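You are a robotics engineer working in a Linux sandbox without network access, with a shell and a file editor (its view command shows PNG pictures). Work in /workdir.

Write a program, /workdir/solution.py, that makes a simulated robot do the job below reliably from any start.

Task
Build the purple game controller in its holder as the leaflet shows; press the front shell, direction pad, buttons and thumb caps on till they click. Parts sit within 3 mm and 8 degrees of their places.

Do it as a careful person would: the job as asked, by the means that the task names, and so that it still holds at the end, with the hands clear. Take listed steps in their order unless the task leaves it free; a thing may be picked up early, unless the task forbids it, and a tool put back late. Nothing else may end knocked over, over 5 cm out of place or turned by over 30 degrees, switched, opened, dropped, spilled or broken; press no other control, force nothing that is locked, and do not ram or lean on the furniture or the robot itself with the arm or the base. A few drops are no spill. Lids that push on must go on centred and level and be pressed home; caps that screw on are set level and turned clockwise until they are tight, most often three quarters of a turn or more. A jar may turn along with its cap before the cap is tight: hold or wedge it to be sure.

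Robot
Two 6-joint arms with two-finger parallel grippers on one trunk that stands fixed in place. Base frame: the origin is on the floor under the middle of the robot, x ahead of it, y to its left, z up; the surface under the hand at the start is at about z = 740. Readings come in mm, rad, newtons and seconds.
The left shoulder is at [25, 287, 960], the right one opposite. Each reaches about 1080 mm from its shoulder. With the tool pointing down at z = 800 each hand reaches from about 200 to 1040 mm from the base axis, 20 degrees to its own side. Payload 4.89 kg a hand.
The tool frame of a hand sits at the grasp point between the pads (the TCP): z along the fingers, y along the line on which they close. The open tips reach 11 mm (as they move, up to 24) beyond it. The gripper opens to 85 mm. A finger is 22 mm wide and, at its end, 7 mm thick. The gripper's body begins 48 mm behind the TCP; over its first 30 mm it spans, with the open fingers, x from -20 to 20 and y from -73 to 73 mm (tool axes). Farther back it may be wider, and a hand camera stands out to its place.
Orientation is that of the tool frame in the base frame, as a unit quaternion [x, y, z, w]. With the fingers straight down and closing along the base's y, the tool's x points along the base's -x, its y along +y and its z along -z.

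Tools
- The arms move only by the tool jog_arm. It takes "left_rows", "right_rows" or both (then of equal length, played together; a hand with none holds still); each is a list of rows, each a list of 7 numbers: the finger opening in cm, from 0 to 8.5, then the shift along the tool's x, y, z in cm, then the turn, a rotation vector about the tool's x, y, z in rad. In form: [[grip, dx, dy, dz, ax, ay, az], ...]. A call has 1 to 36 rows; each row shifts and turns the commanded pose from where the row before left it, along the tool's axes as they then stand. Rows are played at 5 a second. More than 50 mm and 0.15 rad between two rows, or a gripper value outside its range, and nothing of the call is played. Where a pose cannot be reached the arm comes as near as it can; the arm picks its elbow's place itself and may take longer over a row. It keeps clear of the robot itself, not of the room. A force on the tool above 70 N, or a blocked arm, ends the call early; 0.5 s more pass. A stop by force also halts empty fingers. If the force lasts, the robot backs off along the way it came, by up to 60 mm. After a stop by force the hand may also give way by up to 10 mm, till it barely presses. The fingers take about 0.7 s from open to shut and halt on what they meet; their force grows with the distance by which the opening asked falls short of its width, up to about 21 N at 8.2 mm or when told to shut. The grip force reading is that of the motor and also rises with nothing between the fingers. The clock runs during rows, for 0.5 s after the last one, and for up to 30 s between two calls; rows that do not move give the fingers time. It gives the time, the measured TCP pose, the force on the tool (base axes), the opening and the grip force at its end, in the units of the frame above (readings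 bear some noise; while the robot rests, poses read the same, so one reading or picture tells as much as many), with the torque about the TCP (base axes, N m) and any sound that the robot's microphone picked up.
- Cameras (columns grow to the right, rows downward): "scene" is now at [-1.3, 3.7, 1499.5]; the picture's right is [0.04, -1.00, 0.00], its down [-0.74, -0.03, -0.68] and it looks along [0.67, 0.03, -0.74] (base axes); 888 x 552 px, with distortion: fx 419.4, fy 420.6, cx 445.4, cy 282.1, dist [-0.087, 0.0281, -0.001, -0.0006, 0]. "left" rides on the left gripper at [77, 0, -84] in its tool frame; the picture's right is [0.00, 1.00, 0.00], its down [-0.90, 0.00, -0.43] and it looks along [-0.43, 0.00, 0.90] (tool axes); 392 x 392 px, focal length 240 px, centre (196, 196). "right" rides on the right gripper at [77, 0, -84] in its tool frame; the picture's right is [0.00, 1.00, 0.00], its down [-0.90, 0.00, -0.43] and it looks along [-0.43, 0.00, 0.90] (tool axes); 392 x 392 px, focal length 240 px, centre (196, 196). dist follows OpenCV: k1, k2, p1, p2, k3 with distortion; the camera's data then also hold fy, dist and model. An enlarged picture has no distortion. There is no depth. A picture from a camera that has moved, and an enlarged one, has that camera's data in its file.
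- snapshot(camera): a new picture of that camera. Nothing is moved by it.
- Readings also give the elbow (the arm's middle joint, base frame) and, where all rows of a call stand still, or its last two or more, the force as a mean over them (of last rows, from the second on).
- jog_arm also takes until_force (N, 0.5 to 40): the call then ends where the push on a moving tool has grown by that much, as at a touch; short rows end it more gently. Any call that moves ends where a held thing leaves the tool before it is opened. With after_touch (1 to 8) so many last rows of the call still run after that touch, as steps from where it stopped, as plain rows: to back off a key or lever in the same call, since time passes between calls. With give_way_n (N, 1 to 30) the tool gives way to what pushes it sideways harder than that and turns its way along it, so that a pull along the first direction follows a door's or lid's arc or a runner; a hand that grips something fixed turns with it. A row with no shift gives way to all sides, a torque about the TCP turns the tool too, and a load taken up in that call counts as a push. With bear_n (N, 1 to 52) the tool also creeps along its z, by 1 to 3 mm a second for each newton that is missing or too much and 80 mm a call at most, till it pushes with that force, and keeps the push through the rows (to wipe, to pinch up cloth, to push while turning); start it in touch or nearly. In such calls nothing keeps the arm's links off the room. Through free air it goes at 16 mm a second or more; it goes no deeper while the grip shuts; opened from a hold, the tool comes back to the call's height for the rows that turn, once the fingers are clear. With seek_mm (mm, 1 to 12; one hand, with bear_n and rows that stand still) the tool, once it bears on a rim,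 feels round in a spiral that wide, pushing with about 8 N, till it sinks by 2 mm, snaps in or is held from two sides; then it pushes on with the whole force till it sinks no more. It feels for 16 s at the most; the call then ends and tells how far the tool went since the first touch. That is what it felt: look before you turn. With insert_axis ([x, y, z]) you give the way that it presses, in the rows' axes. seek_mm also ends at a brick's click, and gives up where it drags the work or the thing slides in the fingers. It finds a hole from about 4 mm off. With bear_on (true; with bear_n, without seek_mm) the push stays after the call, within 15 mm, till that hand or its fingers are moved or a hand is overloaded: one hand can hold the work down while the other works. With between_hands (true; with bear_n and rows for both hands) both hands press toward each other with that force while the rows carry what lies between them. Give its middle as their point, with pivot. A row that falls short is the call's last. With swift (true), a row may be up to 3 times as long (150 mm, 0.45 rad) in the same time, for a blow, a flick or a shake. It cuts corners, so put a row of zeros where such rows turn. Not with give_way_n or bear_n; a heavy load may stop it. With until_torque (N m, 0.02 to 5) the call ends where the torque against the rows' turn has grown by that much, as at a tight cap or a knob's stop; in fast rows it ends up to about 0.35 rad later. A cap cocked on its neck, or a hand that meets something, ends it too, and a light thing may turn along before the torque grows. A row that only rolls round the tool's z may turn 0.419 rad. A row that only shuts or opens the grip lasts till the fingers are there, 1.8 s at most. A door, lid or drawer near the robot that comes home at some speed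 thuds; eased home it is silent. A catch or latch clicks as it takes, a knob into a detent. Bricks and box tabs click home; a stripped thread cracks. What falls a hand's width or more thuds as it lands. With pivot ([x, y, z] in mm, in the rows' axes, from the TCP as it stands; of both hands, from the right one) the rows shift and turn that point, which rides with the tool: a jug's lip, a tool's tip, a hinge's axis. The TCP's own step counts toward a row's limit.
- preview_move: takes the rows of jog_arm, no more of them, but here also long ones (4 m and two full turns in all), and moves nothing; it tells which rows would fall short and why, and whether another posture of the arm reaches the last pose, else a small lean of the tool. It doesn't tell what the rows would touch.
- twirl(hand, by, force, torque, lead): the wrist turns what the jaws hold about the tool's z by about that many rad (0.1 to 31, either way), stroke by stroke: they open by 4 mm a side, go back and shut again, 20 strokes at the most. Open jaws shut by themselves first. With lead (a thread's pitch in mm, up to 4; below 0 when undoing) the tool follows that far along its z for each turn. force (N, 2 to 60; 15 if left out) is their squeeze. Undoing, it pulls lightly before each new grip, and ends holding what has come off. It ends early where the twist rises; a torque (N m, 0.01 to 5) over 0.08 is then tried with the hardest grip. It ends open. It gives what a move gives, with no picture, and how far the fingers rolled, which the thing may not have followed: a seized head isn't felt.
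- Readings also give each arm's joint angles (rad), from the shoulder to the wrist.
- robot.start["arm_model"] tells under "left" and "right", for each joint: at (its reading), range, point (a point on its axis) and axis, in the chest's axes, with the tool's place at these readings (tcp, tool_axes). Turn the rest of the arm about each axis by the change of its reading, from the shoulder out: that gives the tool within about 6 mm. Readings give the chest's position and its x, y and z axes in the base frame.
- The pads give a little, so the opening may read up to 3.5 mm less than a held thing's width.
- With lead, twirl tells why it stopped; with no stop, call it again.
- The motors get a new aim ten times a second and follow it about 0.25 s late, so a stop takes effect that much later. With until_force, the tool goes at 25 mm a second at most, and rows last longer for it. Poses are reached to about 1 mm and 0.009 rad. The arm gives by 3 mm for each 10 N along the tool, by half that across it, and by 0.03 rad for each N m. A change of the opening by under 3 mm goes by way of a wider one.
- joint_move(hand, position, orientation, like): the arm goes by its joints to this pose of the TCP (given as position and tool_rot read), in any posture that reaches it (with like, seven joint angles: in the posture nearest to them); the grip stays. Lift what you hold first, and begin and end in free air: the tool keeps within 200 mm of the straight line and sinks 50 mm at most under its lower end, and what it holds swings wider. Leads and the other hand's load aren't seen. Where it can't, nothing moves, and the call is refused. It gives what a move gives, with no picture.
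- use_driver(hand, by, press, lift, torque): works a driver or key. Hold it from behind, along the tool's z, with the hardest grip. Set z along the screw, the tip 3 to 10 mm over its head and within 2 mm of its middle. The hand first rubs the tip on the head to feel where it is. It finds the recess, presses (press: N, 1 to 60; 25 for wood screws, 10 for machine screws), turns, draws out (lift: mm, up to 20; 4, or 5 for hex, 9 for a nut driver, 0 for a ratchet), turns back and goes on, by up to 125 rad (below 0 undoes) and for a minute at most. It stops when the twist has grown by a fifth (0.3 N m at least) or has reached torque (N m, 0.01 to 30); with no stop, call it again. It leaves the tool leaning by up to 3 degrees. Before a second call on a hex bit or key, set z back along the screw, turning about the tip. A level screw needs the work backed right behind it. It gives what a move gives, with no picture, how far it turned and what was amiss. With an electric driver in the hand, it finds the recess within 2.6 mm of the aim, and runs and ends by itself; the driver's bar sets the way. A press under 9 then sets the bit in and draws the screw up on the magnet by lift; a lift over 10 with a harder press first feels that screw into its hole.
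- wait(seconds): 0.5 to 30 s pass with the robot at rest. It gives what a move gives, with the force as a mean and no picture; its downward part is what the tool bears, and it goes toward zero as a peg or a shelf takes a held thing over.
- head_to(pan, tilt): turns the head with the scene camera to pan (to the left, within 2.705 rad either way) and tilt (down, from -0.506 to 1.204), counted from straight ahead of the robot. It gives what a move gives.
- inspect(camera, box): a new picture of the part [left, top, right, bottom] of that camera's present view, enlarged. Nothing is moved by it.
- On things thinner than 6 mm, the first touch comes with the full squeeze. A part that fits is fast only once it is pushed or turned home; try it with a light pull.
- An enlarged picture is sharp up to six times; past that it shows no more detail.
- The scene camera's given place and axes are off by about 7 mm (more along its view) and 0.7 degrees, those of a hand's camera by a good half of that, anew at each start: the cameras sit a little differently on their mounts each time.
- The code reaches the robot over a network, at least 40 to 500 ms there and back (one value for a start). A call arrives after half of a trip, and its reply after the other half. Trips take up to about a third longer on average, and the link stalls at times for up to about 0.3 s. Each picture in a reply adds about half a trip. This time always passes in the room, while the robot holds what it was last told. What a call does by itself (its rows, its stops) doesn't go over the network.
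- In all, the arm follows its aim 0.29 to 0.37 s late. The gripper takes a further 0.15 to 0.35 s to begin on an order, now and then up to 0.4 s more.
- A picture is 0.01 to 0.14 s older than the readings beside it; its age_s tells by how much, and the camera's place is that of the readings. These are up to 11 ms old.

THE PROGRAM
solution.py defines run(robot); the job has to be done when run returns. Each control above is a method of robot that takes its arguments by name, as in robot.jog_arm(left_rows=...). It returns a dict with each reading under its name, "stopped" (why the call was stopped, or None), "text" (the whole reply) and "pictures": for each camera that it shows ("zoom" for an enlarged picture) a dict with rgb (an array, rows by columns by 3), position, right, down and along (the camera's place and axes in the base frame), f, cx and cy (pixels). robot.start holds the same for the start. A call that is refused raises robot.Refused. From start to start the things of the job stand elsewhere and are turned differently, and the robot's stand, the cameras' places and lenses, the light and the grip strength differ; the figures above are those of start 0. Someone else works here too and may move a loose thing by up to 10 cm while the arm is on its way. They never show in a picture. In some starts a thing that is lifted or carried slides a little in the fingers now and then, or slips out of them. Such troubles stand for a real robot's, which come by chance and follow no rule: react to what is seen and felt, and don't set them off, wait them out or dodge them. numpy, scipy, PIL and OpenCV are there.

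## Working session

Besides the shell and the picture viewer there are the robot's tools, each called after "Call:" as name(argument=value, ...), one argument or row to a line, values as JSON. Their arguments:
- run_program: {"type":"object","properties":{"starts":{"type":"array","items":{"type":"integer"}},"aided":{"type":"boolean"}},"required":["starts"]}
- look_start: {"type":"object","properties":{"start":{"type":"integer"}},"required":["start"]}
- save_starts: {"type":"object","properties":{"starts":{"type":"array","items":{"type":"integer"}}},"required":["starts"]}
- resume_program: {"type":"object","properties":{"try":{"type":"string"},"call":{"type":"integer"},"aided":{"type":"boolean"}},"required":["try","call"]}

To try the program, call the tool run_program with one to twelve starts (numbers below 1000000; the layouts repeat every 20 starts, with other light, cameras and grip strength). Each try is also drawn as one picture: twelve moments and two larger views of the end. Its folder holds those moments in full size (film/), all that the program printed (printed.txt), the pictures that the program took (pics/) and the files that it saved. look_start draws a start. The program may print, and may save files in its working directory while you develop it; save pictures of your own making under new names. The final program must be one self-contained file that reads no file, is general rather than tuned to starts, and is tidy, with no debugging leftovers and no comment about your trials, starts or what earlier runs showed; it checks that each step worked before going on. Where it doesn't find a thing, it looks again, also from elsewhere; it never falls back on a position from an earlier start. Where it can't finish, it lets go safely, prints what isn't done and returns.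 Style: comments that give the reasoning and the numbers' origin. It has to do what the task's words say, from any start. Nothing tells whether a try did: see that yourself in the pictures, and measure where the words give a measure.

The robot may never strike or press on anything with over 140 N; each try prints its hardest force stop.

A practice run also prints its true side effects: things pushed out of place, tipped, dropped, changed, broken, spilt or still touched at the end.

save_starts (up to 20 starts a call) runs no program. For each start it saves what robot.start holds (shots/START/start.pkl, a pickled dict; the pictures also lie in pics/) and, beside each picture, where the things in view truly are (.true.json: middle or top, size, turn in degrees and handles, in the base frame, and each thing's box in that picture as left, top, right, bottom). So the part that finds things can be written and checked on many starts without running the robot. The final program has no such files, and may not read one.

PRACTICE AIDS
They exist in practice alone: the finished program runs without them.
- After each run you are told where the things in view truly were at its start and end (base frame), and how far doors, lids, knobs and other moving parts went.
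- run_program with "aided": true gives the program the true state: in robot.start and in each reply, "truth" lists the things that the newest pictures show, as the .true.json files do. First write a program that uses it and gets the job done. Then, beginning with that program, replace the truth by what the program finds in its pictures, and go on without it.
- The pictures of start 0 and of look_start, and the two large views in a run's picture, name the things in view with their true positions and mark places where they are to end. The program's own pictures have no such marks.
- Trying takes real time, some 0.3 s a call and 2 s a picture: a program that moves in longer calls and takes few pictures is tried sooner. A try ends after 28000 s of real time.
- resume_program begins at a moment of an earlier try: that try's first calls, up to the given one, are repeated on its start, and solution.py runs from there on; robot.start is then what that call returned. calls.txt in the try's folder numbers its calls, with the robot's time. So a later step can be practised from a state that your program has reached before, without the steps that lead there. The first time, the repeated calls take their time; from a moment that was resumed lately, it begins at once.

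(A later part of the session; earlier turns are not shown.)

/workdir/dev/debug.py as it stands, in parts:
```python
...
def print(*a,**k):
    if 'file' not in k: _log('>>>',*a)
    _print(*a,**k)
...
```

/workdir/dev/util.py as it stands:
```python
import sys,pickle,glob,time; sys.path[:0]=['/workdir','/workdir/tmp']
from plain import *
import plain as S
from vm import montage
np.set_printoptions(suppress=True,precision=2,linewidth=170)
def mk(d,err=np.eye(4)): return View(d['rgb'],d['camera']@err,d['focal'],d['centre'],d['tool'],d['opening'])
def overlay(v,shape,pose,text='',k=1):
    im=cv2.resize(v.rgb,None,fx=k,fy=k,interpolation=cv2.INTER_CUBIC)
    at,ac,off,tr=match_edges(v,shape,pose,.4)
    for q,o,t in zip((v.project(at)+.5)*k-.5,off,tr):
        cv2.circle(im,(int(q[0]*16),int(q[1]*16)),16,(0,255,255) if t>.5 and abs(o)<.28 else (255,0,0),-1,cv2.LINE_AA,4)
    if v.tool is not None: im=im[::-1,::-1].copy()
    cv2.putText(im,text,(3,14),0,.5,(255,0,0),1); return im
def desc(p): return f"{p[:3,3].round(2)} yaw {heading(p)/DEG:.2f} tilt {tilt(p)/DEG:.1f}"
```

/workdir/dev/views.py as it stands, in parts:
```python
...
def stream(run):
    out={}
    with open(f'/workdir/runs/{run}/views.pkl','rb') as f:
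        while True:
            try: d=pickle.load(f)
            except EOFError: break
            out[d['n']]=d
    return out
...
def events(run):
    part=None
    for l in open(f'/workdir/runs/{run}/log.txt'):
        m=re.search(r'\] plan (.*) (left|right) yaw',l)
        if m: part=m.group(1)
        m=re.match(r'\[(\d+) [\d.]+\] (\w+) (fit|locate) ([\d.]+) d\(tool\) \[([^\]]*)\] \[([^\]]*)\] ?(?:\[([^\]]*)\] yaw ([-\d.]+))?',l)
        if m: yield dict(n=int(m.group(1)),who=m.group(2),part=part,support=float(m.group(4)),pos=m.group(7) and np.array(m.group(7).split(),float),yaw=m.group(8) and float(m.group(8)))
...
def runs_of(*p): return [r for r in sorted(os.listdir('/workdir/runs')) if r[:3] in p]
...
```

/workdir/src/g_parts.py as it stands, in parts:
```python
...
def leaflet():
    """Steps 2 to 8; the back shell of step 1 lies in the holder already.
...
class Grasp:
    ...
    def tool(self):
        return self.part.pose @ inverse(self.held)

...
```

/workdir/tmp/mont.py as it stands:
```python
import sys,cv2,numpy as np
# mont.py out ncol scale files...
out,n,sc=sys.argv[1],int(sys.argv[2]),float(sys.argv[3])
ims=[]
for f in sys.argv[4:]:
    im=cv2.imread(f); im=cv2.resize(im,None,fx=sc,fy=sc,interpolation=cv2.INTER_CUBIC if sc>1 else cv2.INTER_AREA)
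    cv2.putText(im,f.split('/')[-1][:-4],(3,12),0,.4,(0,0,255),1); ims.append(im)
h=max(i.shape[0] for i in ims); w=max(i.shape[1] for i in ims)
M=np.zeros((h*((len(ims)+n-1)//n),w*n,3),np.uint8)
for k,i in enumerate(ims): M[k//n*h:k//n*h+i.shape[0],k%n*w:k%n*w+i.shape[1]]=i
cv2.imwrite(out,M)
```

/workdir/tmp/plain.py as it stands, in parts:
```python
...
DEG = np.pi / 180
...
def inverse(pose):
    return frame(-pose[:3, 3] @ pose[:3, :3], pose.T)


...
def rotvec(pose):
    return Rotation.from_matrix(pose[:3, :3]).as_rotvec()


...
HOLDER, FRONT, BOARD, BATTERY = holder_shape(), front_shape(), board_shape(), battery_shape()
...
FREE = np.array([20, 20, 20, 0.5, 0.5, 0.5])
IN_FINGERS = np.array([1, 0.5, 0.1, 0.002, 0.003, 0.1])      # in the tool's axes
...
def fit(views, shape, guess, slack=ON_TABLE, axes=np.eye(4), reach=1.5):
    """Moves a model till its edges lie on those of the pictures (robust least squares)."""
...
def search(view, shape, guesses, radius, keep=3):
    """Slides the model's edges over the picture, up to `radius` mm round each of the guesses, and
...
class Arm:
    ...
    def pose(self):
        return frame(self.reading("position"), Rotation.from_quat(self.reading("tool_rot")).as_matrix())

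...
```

```bash
cd /workdir; grep -n -B12 -A12 -m1 "fell short" runs/026_start54/log.txt | cut -c1-160; echo; grep -E "INJECT|check_seated|motor: " runs/026_start*/log.txt | cut -c6-150 | grep -v -E "xx" | head -70
```

```text
77-[198 286.7] plan direction pad right yaw 26 room [26.12] 
78-[200 290.7] measure locate 0.89 [481.5   -2.74 740.  ] yaw 26.3 tilt 0.0
79-[200 290.7] plan direction pad right yaw 26 room [26.12] 
80-[205 296.9] check_grasp3 fit 0.69 d(tool) [-0.44 -0.01 -0.01] [-0.   0.  -0.2]
81-[208 302.2] check_grasp0 fit 0.76 d(tool) [ 0.02 -0.07 -0.01] [-0.  0.  0.]
82-[209 302.2] check_holder fit 0.85 d(tool) [ 0.35 -0.12 -0.  ] [ 0.   0.  -0.1]
83-[214 310.0] bear 3 [-49.3   24.21  32.81] yaw 90.0 tilt 0.0 [-0.1 -0.2 -0.4]
84-[214 310.0] release [669.24  -1.17 772.62] yaw 0.2 tilt 0.0 [-0.1 -0.2 -0.4]
85-[221 321.9] HEARD snap
86-[221 321.9] bear 2 [-49.01  23.86  43.39] yaw 90.1 tilt 0.1 [ 0.3 -0.5  1.9]
87-[222 323.6] HEARD pop
88-[222 323.6] bear 30 [-49.11  24.1   43.09] yaw 90.1 tilt 0.2 [-6.8 -4.4 29.7]
89:[223 325.0] >>> direction pad: the right arm fell short of its aim
90-[229 336.5] HEARD snap
91-[229 336.5] bear 3 [-0.44 12.02 38.99] yaw -179.8 tilt 0.2 [-0.4  0.2  3.7]
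92-[230 338.3] bear 7 [-0.44 12.02 38.99] yaw -179.8 tilt 0.2 [-1.5 -0.8  6.3]
93-[236 348.6] bear 2 [-49.    23.96  43.39] yaw -179.8 tilt 0.2 [-0.3  0.7  2.1]
94-[237 350.3] HEARD pop
95-[237 350.3] bear 30 [-49.13  24.19  43.09] yaw -179.8 tilt 0.2 [-7.6 -4.3 29.1]
96-[238 351.7] >>> direction pad: the right arm fell short of its aim
97-[244 361.4] HEARD snap
98-[244 361.4] bear 3 [ 0.26 11.92 38.99] yaw 179.8 tilt 0.5 [ 0.  -1.1  2.6]
99-[245 363.2] bear 7 [ 0.32 11.92 38.99] yaw 179.8 tilt 0.4 [-1.9 -0.7  6.7]
100-[251 373.7] bear 2 [-49.33  23.92  43.29] yaw 179.8 tilt 0.1 [-1.1 -1.1  2.6]
101-[252 375.4] HEARD pop

026_start38/log.txt:[46 72.9] INJECT twist 12
026_start38/log.txt:[58 89.1] check_seated locate 0.74 d(tool) [0.07 0.12 0.  ] [  0.    0.2 -16.4]
026_start38/log.txt:[67 102.8] check_seated locate 0.79 d(tool) [-0.03 -0.31  0.  ] [ 0.  -0.   0.1]
026_start38/log.txt:[67 102.8] >>> left motor: done
026_start38/log.txt:[75 114.6] INJECT twist -25
026_start38/log.txt:[87 130.6] check_seated locate 0.78 d(tool) [-0.17 -0.38  0.  ] [ 0.4  0.1 25.9]
026_start38/log.txt:[96 144.1] check_seated locate 0.77 d(tool) [ 0.43 -0.14  0.  ] [-0. -0. -0.]
026_start38/log.txt:[96 144.1] >>> right motor: done
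026_start38/log.txt:[116 171.7] check_seated locate 0.75 d(tool) [ 0.59 -0.67 -0.02] [-0.   0.  -0.1]
026_start38/log.txt:[165 237.4] check_seated locate 0.89 d(tool) [0.22 0.07 0.  ] [-0.   0.   0.5]
026_start49/log.txt:[46 83.3] INJECT twist 7
026_start49/log.txt:[58 102.5] check_seated locate 0.82 d(tool) [ 0.03 -0.06 -0.  ] [-0.  -0.  -3.1]
026_start49/log.txt:[58 102.5] >>> left motor: done
026_start49/log.txt:[79 138.5] INJECT twist -12
026_start49/log.txt:[91 156.6] check_seated locate 0.73 d(tool) [ 0.13 -0.54  0.  ] [-0.2  0.1 13.6]
026_start49/log.txt:[100 170.3] check_seated locate 0.76 d(tool) [ 0.28 -0.57  0.  ] [-0.  -0.   2.6]
026_start49/log.txt:[100 170.3] >>> right motor: done
026_start49/log.txt:[120 202.1] check_seated locate 0.78 d(tool) [-0.16  0.55  0.01] [0.  0.  0.2]
026_start49/log.txt:[140 241.8] check_seated locate 0.88 d(tool) [-0.01 -0.39  0.  ] [-0. -0. -0.]
026_start51/log.txt:[46 78.2] INJECT twist -7
026_start51/log.txt:[58 94.5] check_seated locate 0.80 d(tool) [ 0.08  0.24 -0.  ] [-0.1  0.1 11.9]
026_start51/log.txt:[67 108.2] check_seated locate 0.80 d(tool) [-0.11  0.49  0.  ] [ 0.  -0.   0.6]
026_start51/log.txt:[67 108.2] >>> left motor: done
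026_start51/log.txt:[75 121.2] INJECT twist 25
026_start51/log.txt:[87 139.8] check_seated locate 0.79 d(tool) [-0.09  0.63  0.02] [ -0.    1.  -29.4]
026_start51/log.txt:[96 155.2] check_seated locate 0.82 d(tool) [-0.07 -0.53  0.  ] [-0.  -0.   0.1]
026_start51/log.txt:[96 155.2] >>> right motor: done
026_start51/log.txt:[142 233.3] check_seated locate 0.75 d(tool) [0.57 0.3  0.  ] [-0.  -0.  -0.3]
026_start51/log.txt:[264 419.1] check_seated locate 0.86 d(tool) [0.51 0.12 0.  ] [ 0.   0.  -0.1]
026_start51/log.txt:[291 453.9] check_seated locate 0.77 d(tool) [0.36 0.02 0.  ] [ 0.  -0.   0.5]
026_start51/log.txt:[294 456.6] check_seated locate 0.77 d(tool) [-0.02  0.3  -0.  ] [-0.  -0.   0.5]
026_start54/log.txt:[70 101.0] INJECT twist 7
026_start54/log.txt:[82 118.7] check_seated locate 0.79 d(tool) [-0.13  0.16 -0.  ] [  0.1  -0.  -11.4]
026_start54/log.txt:[91 132.6] check_seated locate 0.78 d(tool) [ 0.06 -0.04 -0.  ] [-0.   0.  -0.9]
026_start54/log.txt:[91 132.6] >>> left motor: done
026_start54/log.txt:[100 149.3] INJECT twist -12
026_start54/log.txt:[112 162.9] check_seated locate 0.75 d(tool) [-0.44 -0.02  0.  ] [ 0.1 -0.1  7.9]
026_start54/log.txt:[121 173.9] check_seated locate 0.75 d(tool) [-0.21 -0.13  0.  ] [-0.  -0.   0.4]
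026_start54/log.txt:[121 173.9] >>> right motor: done
026_start54/log.txt:[141 205.1] check_seated locate 0.84 d(tool) [ 0.13 -0.41  0.  ] [ 0.   0.  -0.1]
026_start54/log.txt:[162 238.3] check_seated locate 0.88 d(tool) [ 0.34  0.22 -0.  ] [-0.   0.   0.1]
```

```bash
cd /workdir; awk '/battery: done/{f=1} /front shell: done/{f=0} f' runs/026_start51/log.txt | cut -c1-150; echo ....; awk '/direction pad: done/{f=1} /white button: done/{f=0} f' runs/026_start51/log.txt | cut -c1-150
```

```text
[142 233.3] >>> battery: done
[142 233.3] plan board left yaw 29 room [19.77] 
[144 236.6] measure locate 0.49 [522.99  46.52 740.  ] yaw 121.4 tilt 0.0
[144 236.6] measure locate_propped 0.93 [521.01  43.97 748.52] yaw 119.2 tilt 8.5
[144 236.6] plan board left yaw 29 room [20.98] 
[149 244.5] check_grasp3 fit 0.83 d(tool) [-0.65  0.01  0.07] [0. 0. 0.]
[152 254.0] check_grasp0 fit 0.47 d(tool) [0.43 0.44 0.01] [-0. -0.  0.]
[153 254.0] check_holder fit 0.32 d(tool) [ 0.41 -0.13 -0.  ] [-0. -0. -0.]
[153 254.0] check_holder locate 0.32 d(tool) [ 0.44 -0.13 -0.  ] [-0. -0. -0.]
[158 263.1] bear 3 [ 0.52 18.55 28.19] yaw 0.2 tilt 0.0 [0.3 0.7 3. ]
[160 264.1] check_grasp1 fit 0.43 d(tool) [-0.16  0.1   0.02] [-0.   0.   0.6]
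[163 269.4] bear 3 [-0.09 18.89 28.22] yaw -0.4 tilt 0.0 [-0.7  0.3  3.5]
[165 270.4] check_grasp1 fit 0.44 d(tool) [-0.03  0.08  0.02] [-0.   0.  -0.2]
[168 275.7] bear 3 [ 0.01 17.36 28.68] yaw -0.2 tilt 0.0 [-0.3 -0.3  2.5]
[170 276.8] check_grasp1 fit 0.46 d(tool) [-0.12  0.07  0.02] [-0. -0. -0.]
[173 282.0] bear 3 [ 1.09 17.95 27.42] yaw -0.6 tilt 0.0 [0.2 0.5 3.1]
[175 283.1] check_grasp1 fit 0.46 d(tool) [ 0.02 -0.03  0.02] [-0. -0.  0.]
[178 288.4] bear 3 [-0.59 18.15 27.81] yaw -0.6 tilt 0.0 [-0.2  0.   1.5]
[180 289.4] check_grasp1 fit 0.47 d(tool) [-0.05  0.01  0.02] [-0. -0.  0.]
[183 294.7] bear 3 [ 0.58 18.92 22.56] yaw -0.5 tilt 0.0 [2.2 0.7 1.6]
[184 296.2] bear 4 [ 0.6  18.97 22.48] yaw -0.6 tilt 0.0 [0.1 0.5 4.1]
[186 297.2] check_grasp1 fit 0.49 d(tool) [-0.   -0.04  0.02] [-0.  0.  0.]
[189 302.5] bear 3 [ 0.48 17.01 28.05] yaw -0.6 tilt 0.0 [ 0.1 -0.1  3.1]
[191 303.6] check_grasp1 fit 0.48 d(tool) [-0.02 -0.03  0.02] [-0.  -0.   0.1]
[194 308.8] bear 3 [ 0.71 19.05 22.18] yaw -0.6 tilt 0.0 [0.  0.7 2.7]
[195 310.3] bear 4 [ 0.76 19.05 22.13] yaw -0.6 tilt 0.0 [ 3.3 -0.3  1.3]
[197 311.4] check_grasp1 fit 0.49 d(tool) [-0.06 -0.04  0.02] [-0.  -0.  -0.1]
[200 316.7] bear 3 [-0.52 17.02 28.11] yaw -0.6 tilt 0.0 [ 0.3 -0.3  1.3]
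[202 317.8] check_grasp1 fit 0.50 d(tool) [ 0.06 -0.    0.02] [-0.  -0.  -0.2]
[205 323.1] bear 3 [-0.28 19.19 24.12] yaw -0.2 tilt 0.0 [ 4.4 -4.  -0.2]
[206 324.8] bear 4 [-0.23 18.84 21.65] yaw -0.4 tilt 0.0 [ 2.4 -3.2  3.4]
[208 325.9] check_grasp1 fit 0.51 d(tool) [-0.02  0.01  0.03] [-0.   0.   0.1]
[211 331.0] bear 3 [ 1.02 17.22 27.04] yaw -0.4 tilt 0.0 [0.3 0.2 2.5]
[213 332.1] check_grasp1 fit 0.48 d(tool) [ 0.02 -0.02  0.03] [-0.  0.  0.]
[216 341.5] STOP stopped in row 6 (left hand): the force on the tool changed by as much [409.2 -98.1 767.8]
[216 341.5] release [420.47 -98.53 742.63] yaw -90.5 tilt 0.0 [-0.4 -0.2  0.5]
[220 350.7] check_holder fit 0.90 d(tool) [0.59 0.55 0.  ] [ 0.  -0.  -0.2]
[220 350.7] >>> board: it does not sink into its place
[225 362.7] examine locate_propped 0.89 [419.29 -97.47 739.4 ] yaw -90.2 tilt 0.3
[225 362.7] plan board right yaw -0 room [94.38] 
[230 371.9] check_grasp3 fit 0.88 d(tool) [-0.61  0.08  0.  ] [-0.  0.  0.]
[233 378.3] check_grasp0 fit 0.85 d(tool) [ 0.04 -0.02  0.  ] [-0.  0. -0.]
[234 378.3] check_holder fit 0.58 d(tool) [-0.01 -0.25  0.  ] [-0.  -0.  -0.1]
[234 378.3] check_holder locate 0.20 d(tool) [12.93  1.8  -0.02] [-0.  -0.  -5.8]
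[238 386.5] bear 3 [ 0.17 17.97 25.59] yaw -0.2 tilt 0.0 [-0.8 -0.6  2. ]
[240 387.6] check_grasp1 fit 0.65 d(tool) [ 0.4  -0.01  0.01] [ 0.   0.  -0.1]
[243 392.8] bear 3 [-0.05 17.47 25.36] yaw -0.2 tilt 0.0 [-0.1 -0.3  2. ]
[245 393.9] check_grasp1 fit 0.65 d(tool) [-0.03  0.    0.01] [ 0. -0. -0.]
[248 399.2] bear 3 [-0.   18.7  21.28] yaw 0.0 tilt 0.0 [ 2.3 -0.9  1.6]
[249 400.5] bear 4 [-0.2  18.85 21.  ] yaw 0.0 tilt 0.0 [ 1.2 -0.9  3.3]
[251 401.6] check_grasp1 fit 0.69 d(tool) [-0.08 -0.01  0.  ] [ 0. -0.  0.]
[254 406.9] bear 3 [-0.14 18.48 23.27] yaw 0.0 tilt 0.0 [3.4 0.4 1.6]
[255 408.4] bear 4 [-0.11 18.33 22.6 ] yaw 0.1 tilt 0.0 [3.  0.2 1.9]
[257 409.5] check_grasp1 fit 0.67 d(tool) [-0.04 -0.01  0.01] [ 0. -0.  0.]
[259 413.7] bear 3 [ 0.52 18.63 22.2 ] yaw 0.2 tilt 0.0 [ 1.9  0.1 -0.3]
[260 415.2] bear 4 [ 0.57 18.09 19.57] yaw 0.2 tilt 0.0 [ 0.6 -0.5  3.5]
[260 415.2] release [662.52   0.41 759.8 ] yaw -90.0 tilt 0.0 [ 0.6 -0.5  3.5]
[263 419.1] check_holder fit 0.75 d(tool) [-0.11 -0.16 -0.  ] [ 0.  -0.  -0.1]
[264 419.1] check_seated locate 0.86 d(tool) [0.51 0.12 0.  ] [ 0.   0.  -0.1]
[264 419.1] >>> board: done
[275 423.8] stock {'front shell': None, 'direction pad': (535, 147), 'white button': None, 'yellow button': (546, -115), 'pink button': (651, 161), 't
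[285 435.1] stock {'front shell': (687, -215), 'direction pad': (535, 146), 'white button': (968, 211), 'yellow button': (546, -115), 'pink button': (
[285 435.1] plan front shell right yaw 75 room [31.3] 
[288 449.5] measure locate 0.95 [ 688.93 -215.48  740.  ] yaw 75.4 tilt 0.0
[288 449.5] measure locate_propped 0.98 [ 688.79 -215.42  740.  ] yaw 75.3 tilt 0.5
[290 453.9] check_holder fit 0.74 d(tool) [-0.22 -0.25 -0.  ] [ 0.  -0.  -0.1]
[291 453.9] check_seated locate 0.77 d(tool) [0.36 0.02 0.  ] [ 0.  -0.   0.5]
[293 456.6] check_holder fit 0.76 d(tool) [ 0.12  0.07 -0.  ] [-0. -0. -0.]
[294 456.6] check_seated locate 0.77 d(tool) [-0.02  0.3  -0.  ] [-0.  -0.   0.5]
[294 456.6] plan front shell right yaw 75 room [32.3] 
[296 460.9] measure locate 0.94 [ 688.64 -215.2   740.  ] yaw 75.4 tilt 0.0
[296 460.9] measure locate_propped 0.98 [ 688.54 -215.19  740.17] yaw 75.4 tilt 0.5
[296 460.9] plan front shell right yaw 75 room [31.47] 
[301 468.5] check_grasp3 fit 0.96 d(tool) [-0.05 -0.07 -0.04] [-0.  -0.1 -0.1]
[304 476.6] check_grasp0 fit 0.78 d(tool) [-0.07 -0.06 -0.03] [-0.  -0.1 -0.1]
[305 476.6] check_holder fit 0.10 d(tool) [ 0.17 -0.02 -0.  ] [0. 0. 0.]
[305 476.6] check_holder locate 0.09 d(tool) [-5.12  3.09 -0.02] [0.  0.1 9.3]
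[310 485.1] bear 3 [-0.3   0.48 24.08] yaw -0.1 tilt 0.0 [-0.5  0.2  1.5]
[310 485.1] release [645.13   1.01 764.35] yaw -90.1 tilt 0.0 [-0.5  0.2  1.5]
[317 497.4] bear 3 [ 0.2  12.4  39.65] yaw -0.1 tilt 0.2 [-0.4  0.4  3.3]
[318 499.3] HEARD snap
[318 499.3] bear 7 [ 0.5  12.4  38.75] yaw -0.1 tilt 0.2 [-2.2 -0.6  6.3]
....
[343 540.4] >>> direction pad: done
[354 544.5] stock {'white button': None, 'yellow button': (546, -115), 'pink button': (651, 161), 'teal button': (522, -38), 'orange button': (538, 20
[364 554.1] stock {'white button': (821, 191), 'yellow button': (547, -115), 'pink button': (651, 162), 'teal button': (522, -38), 'orange button': (5
[364 554.1] plan white button left yaw -60 room [-3.] 
[366 563.0] measure locate 0.24 [821.89 175.44 740.  ] yaw -0.0 tilt 0.0
[371 575.6] examine locate_fallen 0.45 [588.01 -88.39 751.42] yaw 28.0 tilt 163.9
[373 582.7] examine either_end_up 0.36 [591.49 -90.93 737.34] yaw 88.5 tilt 17.0
[377 593.6] examine locate_fallen 0.62 [650.41 -24.49 772.45] yaw -89.9 tilt 19.9
[379 602.5] examine either_end_up 0.46 [645.81 -25.46 785.9 ] yaw -36.6 tilt 159.3
[383 610.4] examine locate_fallen 0.66 [645.08 -25.96 787.98] yaw 149.1 tilt 153.0
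[385 617.3] examine either_end_up 0.53 [644.9  -25.97 788.01] yaw 147.8 tilt 152.5
[385 617.3] plan white button right yaw 39 room [3.46] RIGHTING 16 w 12.9
[390 630.0] >>> white button: the fingers stand at 0.3 mm, not at its 12.9 mm
[395 638.7] examine locate_fallen 0.65 [649.8  -25.9  773.34] yaw -133.6 tilt 19.2
[397 643.5] examine either_end_up 0.50 [649.88 -25.89 773.16] yaw -133.5 tilt 19.3
[401 653.6] examine locate_fallen 0.63 [649.81 -25.8  773.36] yaw -133.3 tilt 18.6
[403 658.4] examine either_end_up 0.49 [645.47 -25.07 786.71] yaw -7.0 tilt 160.3
[414 663.7] stock {'white button': None, 'yellow button': (546, -115), 'pink button': (651, 161), 'teal button': (522, -38), 'orange button': (538, 20
[424 673.3] stock {'white button': (965, 212), 'yellow button': (547, -115), 'pink button': (651, 161), 'teal button': (522, -38), 'orange button': (5
[429 690.3] examine locate_fallen 0.47 [592.83 -89.86 733.62] yaw -87.5 tilt 18.6
[431 699.7] examine either_end_up 0.32 [590.22 -92.31 745.2 ] yaw -5.6 tilt 164.0
[435 708.6] examine locate_fallen 0.46 [693.85 -67.88 776.54] yaw -91.8 tilt 22.3
[437 715.5] examine either_end_up 0.33 [693.45 -63.66 777.49] yaw -91.3 tilt 21.1
[441 726.1] examine locate_fallen 0.47 [695.35 -59.67 776.96] yaw -87.1 tilt 27.5
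[443 734.9] examine either_end_up 0.33 [691.14 -64.29 788.92] yaw 1.6 tilt 152.1
[447 743.3] examine locate_fallen 0.62 [644.87 -22.97 780.28] yaw 120.9 tilt 155.9
[449 752.2] examine either_end_up 0.49 [644.45 -22.13 781.26] yaw 97.3 tilt 156.6
[453 760.2] examine locate_fallen 0.64 [651.98 -24.98 769.16] yaw -134.1 tilt 25.0
[455 765.2] examine either_end_up 0.53 [651.56 -23.84 770.31] yaw -134.2 tilt 25.8
[455 765.2] plan white button right yaw -23 room [1.19] RIGHTING 0 w 12.7
[458 774.8] STOP stopped in row 7 (right hand): the force on the tool changed by as muc [647.3 -20.9 803.1]
[460 777.8] >>> white button: the fingers stand at 0.1 mm, not at its 12.7 mm
[465 784.9] examine locate_fallen 0.61 [650.67 -22.95 771.82] yaw -46.8 tilt 19.0
[467 791.8] examine either_end_up 0.51 [648.63 -26.92 783.15] yaw -30.9 tilt 145.7
[471 799.8] examine locate_fallen 0.65 [650.71 -21.98 767.51] yaw -89.5 tilt 23.3
[473 806.6] examine either_end_up 0.52 [644.81 -22.73 781.34] yaw -76.4 tilt 156.8
[473 806.6] plan white button right yaw 1 room [-0.46] RIGHTING 0 w 12.4
[476 815.7] STOP stopped in row 7 (right hand): the force on the tool changed by as muc [646.4 -22.3 803.3]
[478 818.6] >>> white button: the fingers stand at 0.0 mm, not at its 12.4 mm
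[483 826.5] examine locate_fallen 0.68 [647.06 -21.47 781.39] yaw 63.9 tilt 155.1
[485 831.4] examine either_end_up 0.52 [652.17 -24.95 768.  ] yaw 45.9 tilt 24.6
[489 841.4] examine locate_fallen 0.64 [646.88 -22.34 782.17] yaw 82.3 tilt 157.5
[491 846.2] examine either_end_up 0.53 [646.41 -22.56 783.32] yaw 79.4 tilt 156.7
[491 846.2] plan white button right yaw -28 room [-1.12] RIGHTING 14 w 12.0
[496 858.7] >>> white button: the fingers stand at 0.0 mm, not at its 12.0 mm
[501 866.0] examine locate_fallen 0.63 [651.03 -24.42 771.94] yaw -88.7 tilt 18.9
[503 872.8] examine either_end_up 0.51 [651.22 -22.29 771.5 ] yaw -89.3 tilt 19.1
[507 880.7] examine locate_fallen 0.65 [646.95 -28.95 784.94] yaw 170.3 tilt 144.1
[509 887.5] examine either_end_up 0.50 [647.31 -30.13 783.54] yaw -179.4 tilt 136.3
[520 892.3] stock {'white button': None, 'yellow button': (546, -115), 'pink button': (651, 161), 'teal button': (522, -38), 'orange button': (538, 20
[530 902.1] stock {'white button': (531, -5), 'yellow button': (547, -115), 'pink button': (651, 162), 'teal button': (522, -38), 'orange button': (53
[530 902.1] plan white button left yaw 60 room [10.19] 
[532 911.2] measure locate 0.97 [534.74  -2.24 740.  ] yaw -0.0 tilt 0.0
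[532 911.2] plan white button left yaw 45 room [9.8] 
[537 918.4] check_grasp3 fit 0.83 d(tool) [-0.19  0.24  0.  ] [ 0. -0. -0.]
[540 923.8] check_grasp0 fit 0.82 d(tool) [-0.02  0.04  0.  ] [ 0.  0. -0.]
[541 923.8] check_holder fit 0.84 d(tool) [-0.21 -1.52 -0.  ] [-0.  -0.   0.2]
[546 932.2] bear 3 [ 0.12 30.35 34.98] yaw 44.8 tilt 1.0 [-0.9 -0.4 -0.2]
[546 932.2] release [675.19  -0.83 775.2 ] yaw -45.4 tilt 1.1 [-0.9 -0.4 -0.2]
[553 944.8] HEARD snap
[553 944.8] bear 2 [ 0.24 29.9  42.98] yaw 89.8 tilt 0.2 [-1.1  0.9  2.1]
[554 946.7] bear 5 [ 0.24 29.9  42.88] yaw 89.8 tilt 0.2 [-1.1  1.4  6.3]
```

```bash
cd /workdir; R=runs/026_start51; python3 tmp/mont.py tmp/m.png 3 1.3 $R/o149* $R/o152* $R/o233* $R/o240* $R/o385* $R/o455*; cd dev; python3 - <<'E'
from views import *
S=stream('026_start51')
for n in (149,152,160,213,230,233,240,257):
    d=S[n]; v=mk(d); held=d['held']
    if held is None: continue
    g=v.tool@held
    a=fit([v],BOARD,g,IN_FINGERS,v.tool); b=fit([v],BOARD,g,FREE,v.tool,reach=3); b=fit([v],BOARD,b.pose,FREE,v.tool)
    print(n,round(a.support,2),round(b.support,2),(b.pose[:3,3]-g[:3,3])@v.tool[:3,:3],rotvec(b.pose@inverse(g))@v.tool[:3,:3]/DEG)
E
```

```text
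152 0.47 0.9 [-1.04  0.07  2.36] [ 0.27 -4.59  0.04]
160 0.43 0.82 [-1.52 -0.35  2.23] [ 0.36 -5.1   0.04]
213 0.48 0.8 [-0.84 -0.45  1.7 ] [ 0.2  -3.53 -0.44]
233 0.85 0.85 [-0.23  0.01  0.32] [-0.38 -0.05 -0.3 ]
240 0.65 0.73 [ 0.32 -0.07  0.7 ] [0.38 1.31 0.22]
257 0.67 0.82 [0.08 0.01 1.11] [0.18 3.   0.08]
```

View /workdir/tmp/m.png

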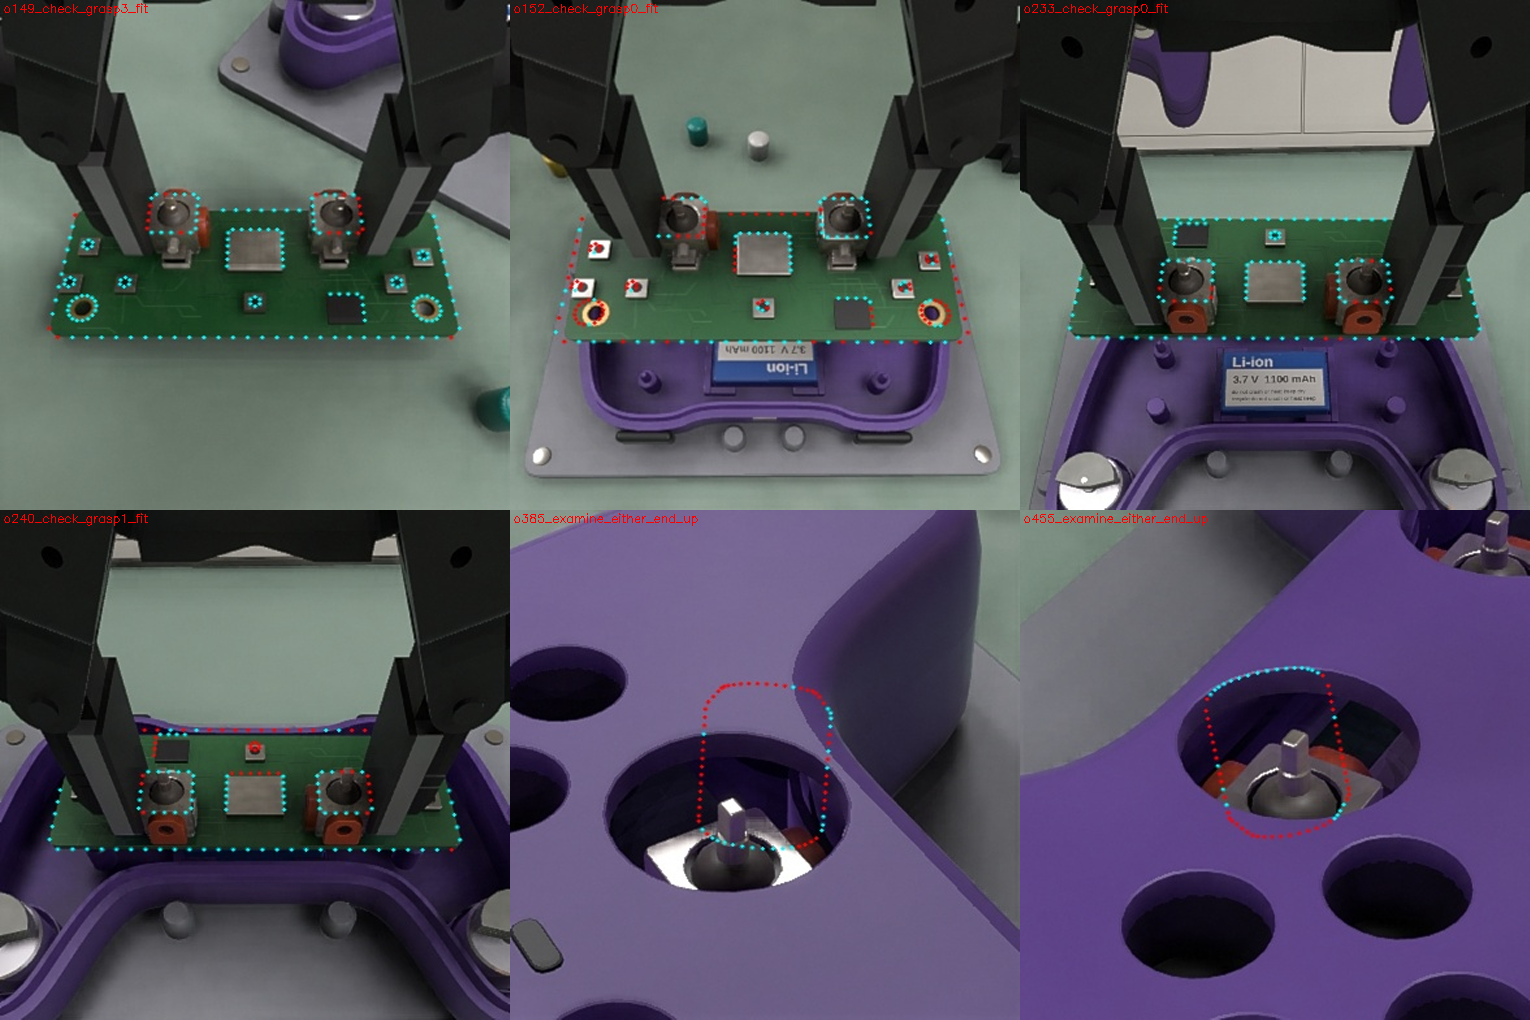

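```bash
cd /workdir/dev; cat > t21.py <<'E'
from views import *
SLID=np.array([3,0.5,3,0.01,0.2,0.1])
SH={p.name:p.shape for p in leaflet()}
rows={}
for r in runs_of('019','020','024','026'):
    S=stream(r); ev=list(events(r))
    for a,b in zip(ev,ev[1:]):
        if a['who']=='check_grasp3' and b['who']=='check_grasp0':
            sh=SH[b['part']]; held=S[b['n']]['held']; out=[]
            for e in (a,b):
                v=mk(S[e['n']]); g=v.tool@held
                f=fit([v],sh,g,SLID,v.tool,reach=2.5 if sh.large else 1.5); h=inverse(v.tool)@f.pose
                out.append(np.r_[f.support,(h[:3,3]-held[:3,3]),rotvec(h@inverse(held))/DEG])
            key=b['part'].split()[-1]; rows.setdefault(key,[]).append((r,b['n'],a['support'],b['support'],*out))
pickle.dump(rows,open('/workdir/tmp/t21.pkl','wb'))
for k,R in rows.items():
    A=np.array([x[4] for x in R]); B=np.array([x[5] for x in R]); D=B-A; gain=B[:,0]-np.array([x[3] for x in R])
    mad=lambda X:1.48*np.median(abs(X-np.median(X,0)),0)
    print(k,len(R),'abs med',np.median(B,0)[1:],'mad',mad(B)[1:],'\n    diff med',np.median(D,0)[1:],'mad',mad(D)[1:],'gain',np.percentile(gain,[50,90,100]))
    for x,d,g in zip(R,D,gain):
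        if g>0.06 or abs(d[3])>1 or abs(d[5])>2.5: print('      ',x[0],x[1],x[2],x[3],'gain',round(g,2),'abs',x[5][1:],'diff',d[1:])
E
python3 t21.py
```

```text
motor 44 abs med [ 0.26  0.01 -0.36  0.01 -0.05 -0.03] mad [0.24 0.07 0.4  0.15 0.18 0.36] 
    diff med [-0.    0.    0.02 -0.01 -0.03 -0.01] mad [0.06 0.02 0.14 0.07 0.13 0.24] gain [0.02 0.04 0.17]
       019_start55 80 0.73 0.73 gain 0.1 abs [ 0.99 -0.03 -1.51  0.29  0.14 -0.42] diff [ 0.01  0.01 -0.03  0.13 -0.1   0.3 ]
       024_start59 130 0.8 0.72 gain 0.17 abs [ 0.26  0.03  2.11 -0.14  1.07 -1.2 ] diff [ 0.27  0.01  1.97 -0.08  0.79 -1.11]
battery 21 abs med [-0.42  0.    0.59  0.01 -0.35  0.  ] mad [0.26 0.03 0.39 0.04 0.23 0.1 ] 
    diff med [ 0.28  0.01 -0.35  0.02  0.12  0.06] mad [0.16 0.03 0.25 0.05 0.25 0.07] gain [0.04 0.11 0.16]
       019_start55 100 0.8 0.84 gain 0.07 abs [-0.4   0.01  0.66  0.07  0.03  0.07] diff [ 0.17 -0.02 -0.2   0.03  0.06  0.15]
       020_start60 135 0.81 0.84 gain 0.01 abs [-0.27  0.05  0.41  0.   -0.2  -0.16] diff [ 1.56  0.11 -2.72 -0.05 -2.38 -0.22]
       024_start69 120 0.73 0.78 gain 0.12 abs [-0.99  0.    1.32  0.   -0.56  0.  ] diff [ 0.08  0.02 -0.21 -0.05 -0.22  0.07]
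       024_start70 205 0.78 0.81 gain 0.11 abs [-0.75 -0.03  1.02  0.02 -0.54  0.11] diff [ 0.17 -0.   -0.15  0.02  0.12  0.07]
       024_start78 115 0.71 0.72 gain 0.16 abs [-1.16  0.31  1.63  0.   -0.18 -0.06] diff [ 0.27  0.02 -0.04 -0.05  0.87 -0.08]
       026_start51 132 0.78 0.81 gain 0.09 abs [-0.9  -0.02  1.13 -0.03 -0.85 -0.03] diff [ 0.   -0.03  0.05  0.01  0.11  0.06]
board 22 abs med [-0.13 -0.    0.27  0.    0.   -0.03] mad [0.21 0.03 0.27 0.08 0.27 0.05] 
    diff med [ 0.01 -0.01  0.02  0.02 -0.03 -0.  ] mad [0.08 0.04 0.07 0.07 0.11 0.04] gain [0.02 0.12 0.43]
       019_start55 119 0.89 0.68 gain 0.21 abs [-0.41 -0.01  0.92  0.04 -1.53 -0.03] diff [-0.28 -0.01  0.64  0.07 -1.6  -0.01]
       026_start38 150 0.75 0.74 gain 0.12 abs [-0.83 -0.03  1.05  0.19 -0.04 -0.01] diff [ 0.11 -0.01 -0.1   0.08  0.02  0.06]
       026_start51 152 0.83 0.47 gain 0.43 abs [-1.03  0.05  2.34  0.16 -4.58 -0.  ] diff [-0.8   0.04  1.84  0.14 -4.71  0.01]
shell 22 abs med [ 0.15  0.01 -0.3  -0.03 -0.07  0.  ] mad [0.26 0.07 0.22 0.06 0.22 0.05] 
    diff med [ 0.06  0.   -0.06  0.02  0.02  0.01] mad [0.16 0.05 0.24 0.05 0.13 0.05] gain [0.02 0.1  0.15]
       020_start62 198 0.81 0.7 gain 0.11 abs [ 0.51  0.11 -1.01  0.03 -0.02  0.01] diff [ 0.14  0.1  -0.09  0.02  0.08  0.03]
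       024_start70 246 0.98 0.33 gain 0.15 abs [-1.24 -0.12  1.28 -0.05 -5.51 -0.29] diff [-1.19 -0.12  1.23 -0.04 -5.46 -0.29]
       024_start78 211 0.83 0.67 gain 0.12 abs [-0.18 -0.02 -0.29  0.11 -0.97 -0.02] diff [ 0.18  0.03 -0.38 -0.12  0.13  0.1 ]
pad 21 abs med [ 0.67 -0.04 -0.67  0.01  1.18  0.03] mad [0.16 0.08 0.24 0.06 0.42 0.1 ] 
    diff med [ 0.08 -0.03 -0.08  0.02  0.17  0.  ] mad [0.26 0.06 0.29 0.07 0.53 0.07] gain [0.02 0.04 0.09]
       019_start40 152 0.63 0.66 gain 0.09 abs [ 1.47 -0.13 -2.07 -0.    1.25  0.07] diff [ 0.08 -0.02 -0.07 -0.04  0.18 -0.04]
       024_start65 274 0.76 0.68 gain 0.07 abs [ 1.17 -0.12 -1.3   0.02  2.43 -0.41] diff [-0.46 -0.09  0.88 -0.05  1.24 -0.05]
button 99 abs med [-0.66 -0.05  1.34 -0.01  2.45  0.  ] mad [0.35 0.13 0.65 0.05 1.49 0.02] 
    diff med [-0.04 -0.03 -0.03 -0.01 -0.04 -0.  ] mad [0.24 0.06 0.58 0.04 1.97 0.01] gain [0.02 0.07 0.11]
       019_start40 177 0.81 0.81 gain 0.04 abs [ 0.59 -0.12 -1.61 -0.03 -3.57  0.01] diff [ 1.48 -0.24 -3.64 -0.08 -7.25  0.03]
       019_start40 202 0.79 0.84 gain 0.02 abs [-0.33 -0.47  0.88 -0.03  2.25  0.02] diff [ 0.67 -0.58 -1.03 -0.08 -0.04  0.03]
       019_start40 227 0.79 0.72 gain 0.05 abs [-0.61 -0.5   1.12 -0.02  0.9   0.02] diff [ 0.25 -0.56 -0.88 -0.05 -2.83  0.03]
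       019_start47 187 0.81 0.77 gain 0.02 abs [ 0.05 -0.12  0.9  -0.07  4.67  0.01] diff [ 0.05 -0.13  1.41 -0.15  7.52  0.01]
       019_start47 212 0.7 0.72 gain 0.08 abs [-1.19  0.19  1.98 -0.01  2.76  0.01] diff [ 0.05 -0.06 -0.55  0.01 -2.07  0.  ]
       019_start47 287 0.78 0.73 gain 0.09 abs [-0.89  0.    1.86 -0.01  3.46 -0.  ] diff [ 0.1  -0.02 -0.25  0.01  0.03  0.  ]
       019_start55 219 0.79 0.8 gain 0.01 abs [ 0.47 -0.01  0.1   0.05  3.37 -0.  ] diff [ 0.97 -0.05 -0.49  0.02  4.24 -0.01]
       019_start55 244 0.9 0.85 gain 0.07 abs [-0.61 -0.02  1.52 -0.08  3.8   0.02] diff [-0.03 -0.02  0.27 -0.05  1.67  0.01]
       019_start55 269 0.84 0.76 gain 0.06 abs [-0.59 -0.02  1.32 -0.07  2.43  0.01] diff [ 0.05  0.01 -0.24 -0.   -0.94 -0.01]
       019_start55 294 0.81 0.6 gain 0.09 abs [-0.66 -0.11  1.78 -0.03  4.75 -0.01] diff [ 0.05 -0.06 -0.2  -0.03 -0.46 -0.01]
       019_start55 319 0.85 0.8 gain -0.07 abs [-0.97 -0.24  2.14  0.02  4.41 -0.01] diff [-0.79 -0.26  2.01  0.02  5.61 -0.02]
       019_start56 229 0.67 0.67 gain 0.07 abs [-1.56 -0.26  2.34  0.04  2.25 -0.01] diff [-0.42  0.15  0.62  0.06  0.55 -0.  ]
       020_start57 248 0.78 0.82 gain -0.12 abs [-0.97 -0.2   1.7   0.04  2.76 -0.02] diff [-1.09 -0.21  2.38  0.08  5.08 -0.02]
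       020_start57 416 0.58 0.55 gain 0.11 abs [-0.92  0.26  1.48  0.03  1.45  0.  ] diff [-0.64  0.18  1.07  0.03  1.46  0.01]
       020_start60 283 0.8 0.78 gain 0.05 abs [-0.82 -0.17  1.61 -0.01  3.6  -0.01] diff [-0.32 -0.23  0.99 -0.11  3.88 -0.02]
       020_start60 371 0.92 0.77 gain 0.01 abs [-0.05 -0.53 -0.34 -0.04 -2.73 -0.01] diff [ 0.52 -0.54 -1.35 -0.06 -4.22  0.  ]
       020_start70 331 0.76 0.79 gain 0.09 abs [-0.85 -0.13  1.85 -0.02  3.39  0.02] diff [ 0.26 -0.04 -0.57 -0.03 -0.85  0.01]
       020_start70 356 0.78 0.67 gain 0.02 abs [-1.08 -0.23  1.5   0.05  0.12  0.01] diff [-0.02 -0.12 -0.65  0.08 -3.16 -0.02]
       024_start59 350 0.83 0.83 gain 0.07 abs [-0.7   0.04  2.05  0.03  5.49 -0.  ] diff [-0.46  0.01  0.78  0.06  0.1  -0.02]
       024_start59 374 0.86 0.88 gain -0.05 abs [-0.17 -0.24  1.43  0.03  7.4   0.01] diff [ 0.1  -0.26  0.76 -0.01  5.76  0.02]
       024_start59 449 0.78 0.78 gain 0.03 abs [-0.68  0.04  1.28  0.04  2.07 -0.  ] diff [-1.53  0.19  3.51  0.05  7.92 -0.01]
       024_start63 378 0.87 0.79 gain 0.03 abs [-0.59 -0.02  1.55 -0.02  4.68  0.02] diff [-1.62 -0.24  3.88 -0.07  9.91 -0.02]
       024_start63 403 0.86 0.8 gain 0.07 abs [-0.74 -0.03  1.75 -0.    4.67  0.01] diff [-0.04 -0.03  0.43 -0.03  2.77 -0.  ]
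       024_start63 556 0.76 0.76 gain -0.1 abs [-1.19 -0.09  1.38  0.01 -0.3   0.  ] diff [-0.78  0.01  0.46 -0.04 -2.56  0.02]
       024_start63 582 0.76 0.82 gain -0.04 abs [-0.54 -0.06  1.23  0.01  3.06 -0.  ] diff [-0.66 -0.1   1.44  0.06  3.42 -0.  ]
       024_start65 334 0.85 0.83 gain 0.03 abs [-0.37 -0.08  0.37 -0.05 -0.95 -0.01] diff [-1.37 -0.2   2.96 -0.1   5.37 -0.01]
       024_start65 477 0.84 0.82 gain 0.01 abs [-0.19 -0.06  0.75 -0.04  3.    0.  ] diff [-0.03 -0.04  0.51 -0.01  2.91 -0.  ]
       024_start65 502 0.88 0.71 gain 0.09 abs [-0.33 -0.06  0.53  0.1   0.31 -0.02] diff [-0.16 -0.07  0.33  0.07  0.62 -0.01]
       024_start65 610 0.83 0.84 gain -0.09 abs [-0.8  -0.23  1.94  0.02  4.59 -0.  ] diff [-0.27 -0.26  0.93 -0.02  3.55  0.01]
       024_start68 231 0.7 0.72 gain 0.07 abs [-0.96  0.32  1.69 -0.02  3.99  0.04] diff [ 0.08 -0.05 -0.59 -0.02 -2.81 -0.01]
       024_start68 256 0.7 0.66 gain 0.08 abs [-1.04  0.15  1.77 -0.04  2.28 -0.  ] diff [ 0.07 -0.   -0.33  0.01 -1.44  0.02]
       024_start68 309 0.62 0.6 gain 0.08 abs [-0.82 -0.19  1.56 -0.01  3.17  0.02] diff [-0.05 -0.09 -0.03 -0.03 -0.18  0.01]
       024_start68 386 0.61 0.6 gain 0.07 abs [-0.65 -0.18  1.26  0.01  2.96 -0.01] diff [-0.02 -0.17 -0.09 -0.03 -0.29 -0.  ]
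       024_start69 237 0.87 0.81 gain 0.03 abs [-0.42 -0.05  0.96 -0.04  1.41  0.01] diff [-0.99 -0.15  2.59 -0.11  5.53  0.03]
       024_start69 457 0.82 0.82 gain 0.07 abs [-0.71  0.    1.6   0.03  2.95  0.  ] diff [ 0.1  -0.01 -0.29  0.01 -0.53 -0.02]
       024_start70 338 0.73 0.78 gain 0.07 abs [-0.52  0.17  1.66 -0.02  5.68  0.  ] diff [-0.23  0.16  0.39 -0.04  0.21  0.02]
       024_start70 363 0.79 0.79 gain 0.09 abs [-0.94 -0.13  1.88  0.02  2.73  0.02] diff [ 0.19 -0.03 -0.45  0.04 -0.67 -0.01]
       024_start70 429 0.71 0.77 gain -0.03 abs [-1.43 -0.16  2.29  0.    1.92  0.  ] diff [-0.37 -0.06 -0.19 -0.03 -3.17 -0.01]
       024_start73 318 0.91 0.86 gain -0.08 abs [-0.54  0.08  1.   -0.1   1.61  0.02] diff [-0.76  0.08  1.16 -0.07  0.65  0.01]
       024_start73 392 0.87 0.75 gain -0.0 abs [-0.79  0.12  1.5  -0.04  3.08  0.03] diff [-0.17 -0.02 -0.28 -0.05 -2.91 -0.01]
       026_start38 282 0.77 0.77 gain -0.02 abs [-0.89  0.11  1.77 -0.02  3.36  0.02] diff [-1.22  0.17  2.88 -0.05  6.91  0.04]
       026_start38 330 0.59 0.68 gain 0.06 abs [-1.03 -0.12  2.11 -0.03  4.42  0.03] diff [-0.09 -0.04  0.12 -0.    0.65 -0.01]
       026_start49 224 0.8 0.78 gain 0.0 abs [-0.03  0.16  0.29  0.03  1.68 -0.  ] diff [-0.13  0.11  1.21  0.1   6.26 -0.01]
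       026_start49 269 0.82 0.8 gain 0.07 abs [-0.66 -0.01  1.48  0.07  2.78 -0.  ] diff [-0.14  0.02  0.53  0.07  2.02 -0.01]
       026_start49 294 0.69 0.64 gain 0.03 abs [-0.78 -0.07  1.14  0.04  0.44  0.01] diff [ 0.05 -0.02 -0.64  0.05 -2.66  0.02]
       026_start51 540 0.83 0.82 gain -0.02 abs [-0.64 -0.16  1.62  0.05  4.23 -0.03] diff [-0.5  -0.17  1.43  0.04  4.26 -0.02]
       026_start51 565 0.9 0.85 gain -0.11 abs [-0.84 -0.19  1.84  0.02  3.81 -0.01] diff [-0.59 -0.19  1.39 -0.    3.56 -0.01]
       026_start51 682 0.8 0.77 gain -0.09 abs [-0.42 -0.07  0.19  0.05 -1.45 -0.01] diff [ 0.26  0.24 -1.29  0.02 -4.82 -0.01]
cap 47 abs med [-0.02 -0.01  0.21  0.    0.49 -0.  ] mad [0.15 0.04 0.35 0.09 0.14 0.  ] 
    diff med [ 0.3   0.01 -0.33 -0.05  0.54 -0.  ] mad [0.3  0.05 0.36 0.05 0.35 0.  ] gain [0.01 0.03 0.07]
       020_start70 596 0.81 0.8 gain 0.07 abs [ 0.67  0.02 -0.93 -0.14  0.36  0.01] diff [ 0.12  0.04  0.01 -0.05  0.41  0.  ]
```

```bash
cd /workdir/dev; cat > t22.py <<'E'
from views import *
# final examine fits: support per view and colour in the middle of the part
SH={p.name:p.shape for p in leaflet()}; order=list(SH)
for r in runs_of('019','020','024','026'):
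    L=open(f'/workdir/runs/{r}/log.txt').read().split('\n'); k=0; res=[]
    for i,l in enumerate(L):
        m=re.search(r'>>> (.*): done',l)
        if m and m.group(1) in order: k=min(order.index(m.group(1))+1,12)
        m=re.match(r'\[(\d+) [\d.]+\] examine either_end_up ([\d.]+)',l)
        if m and 0.45<float(m.group(2))<0.70:
            nxt=[x for x in L[i+1:i+6] if 'check_grasp3' in x or '>>>' in x or 'release' in x or 'examine' in x][:1]
            print(r,m.group(1),order[k],l.split('up ')[1][:70],'|',nxt and nxt[0].split('] ',1)[1][:50])
E
python3 t22.py | grep -v 026_start51 | head -70
```

```text
020_start60 531 orange button 0.62 [684.76 -41.38 749.62] yaw -94.7 tilt 123.1 | release [644.42 -37.65 745.18] yaw -65.3 tilt 43.0
020_start65 109 right motor 0.67 [695.16 320.14 740.31] yaw 116.7 tilt 0.3 | examine fit 0.64 [695.13 320.14 740.  ] yaw 116.1 
020_start65 589 teal button 0.52 [549.53  83.43 742.63] yaw -78.7 tilt 49.8 | release [579.16 -39.01 739.37] yaw -86.9 tilt 2.2 
020_start70 111 right motor 0.64 [624.38 194.24 739.55] yaw 72.0 tilt 0.7 | examine fit 0.67 [624.05 194.33 740.  ] yaw 72.8 t
024_start68 446 left thumb cap 0.68 [552.24 -96.35 749.34] yaw -88.9 tilt 88.6 | release [ 561.35 -160.07  742.47] yaw -90.4 tilt 8
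```

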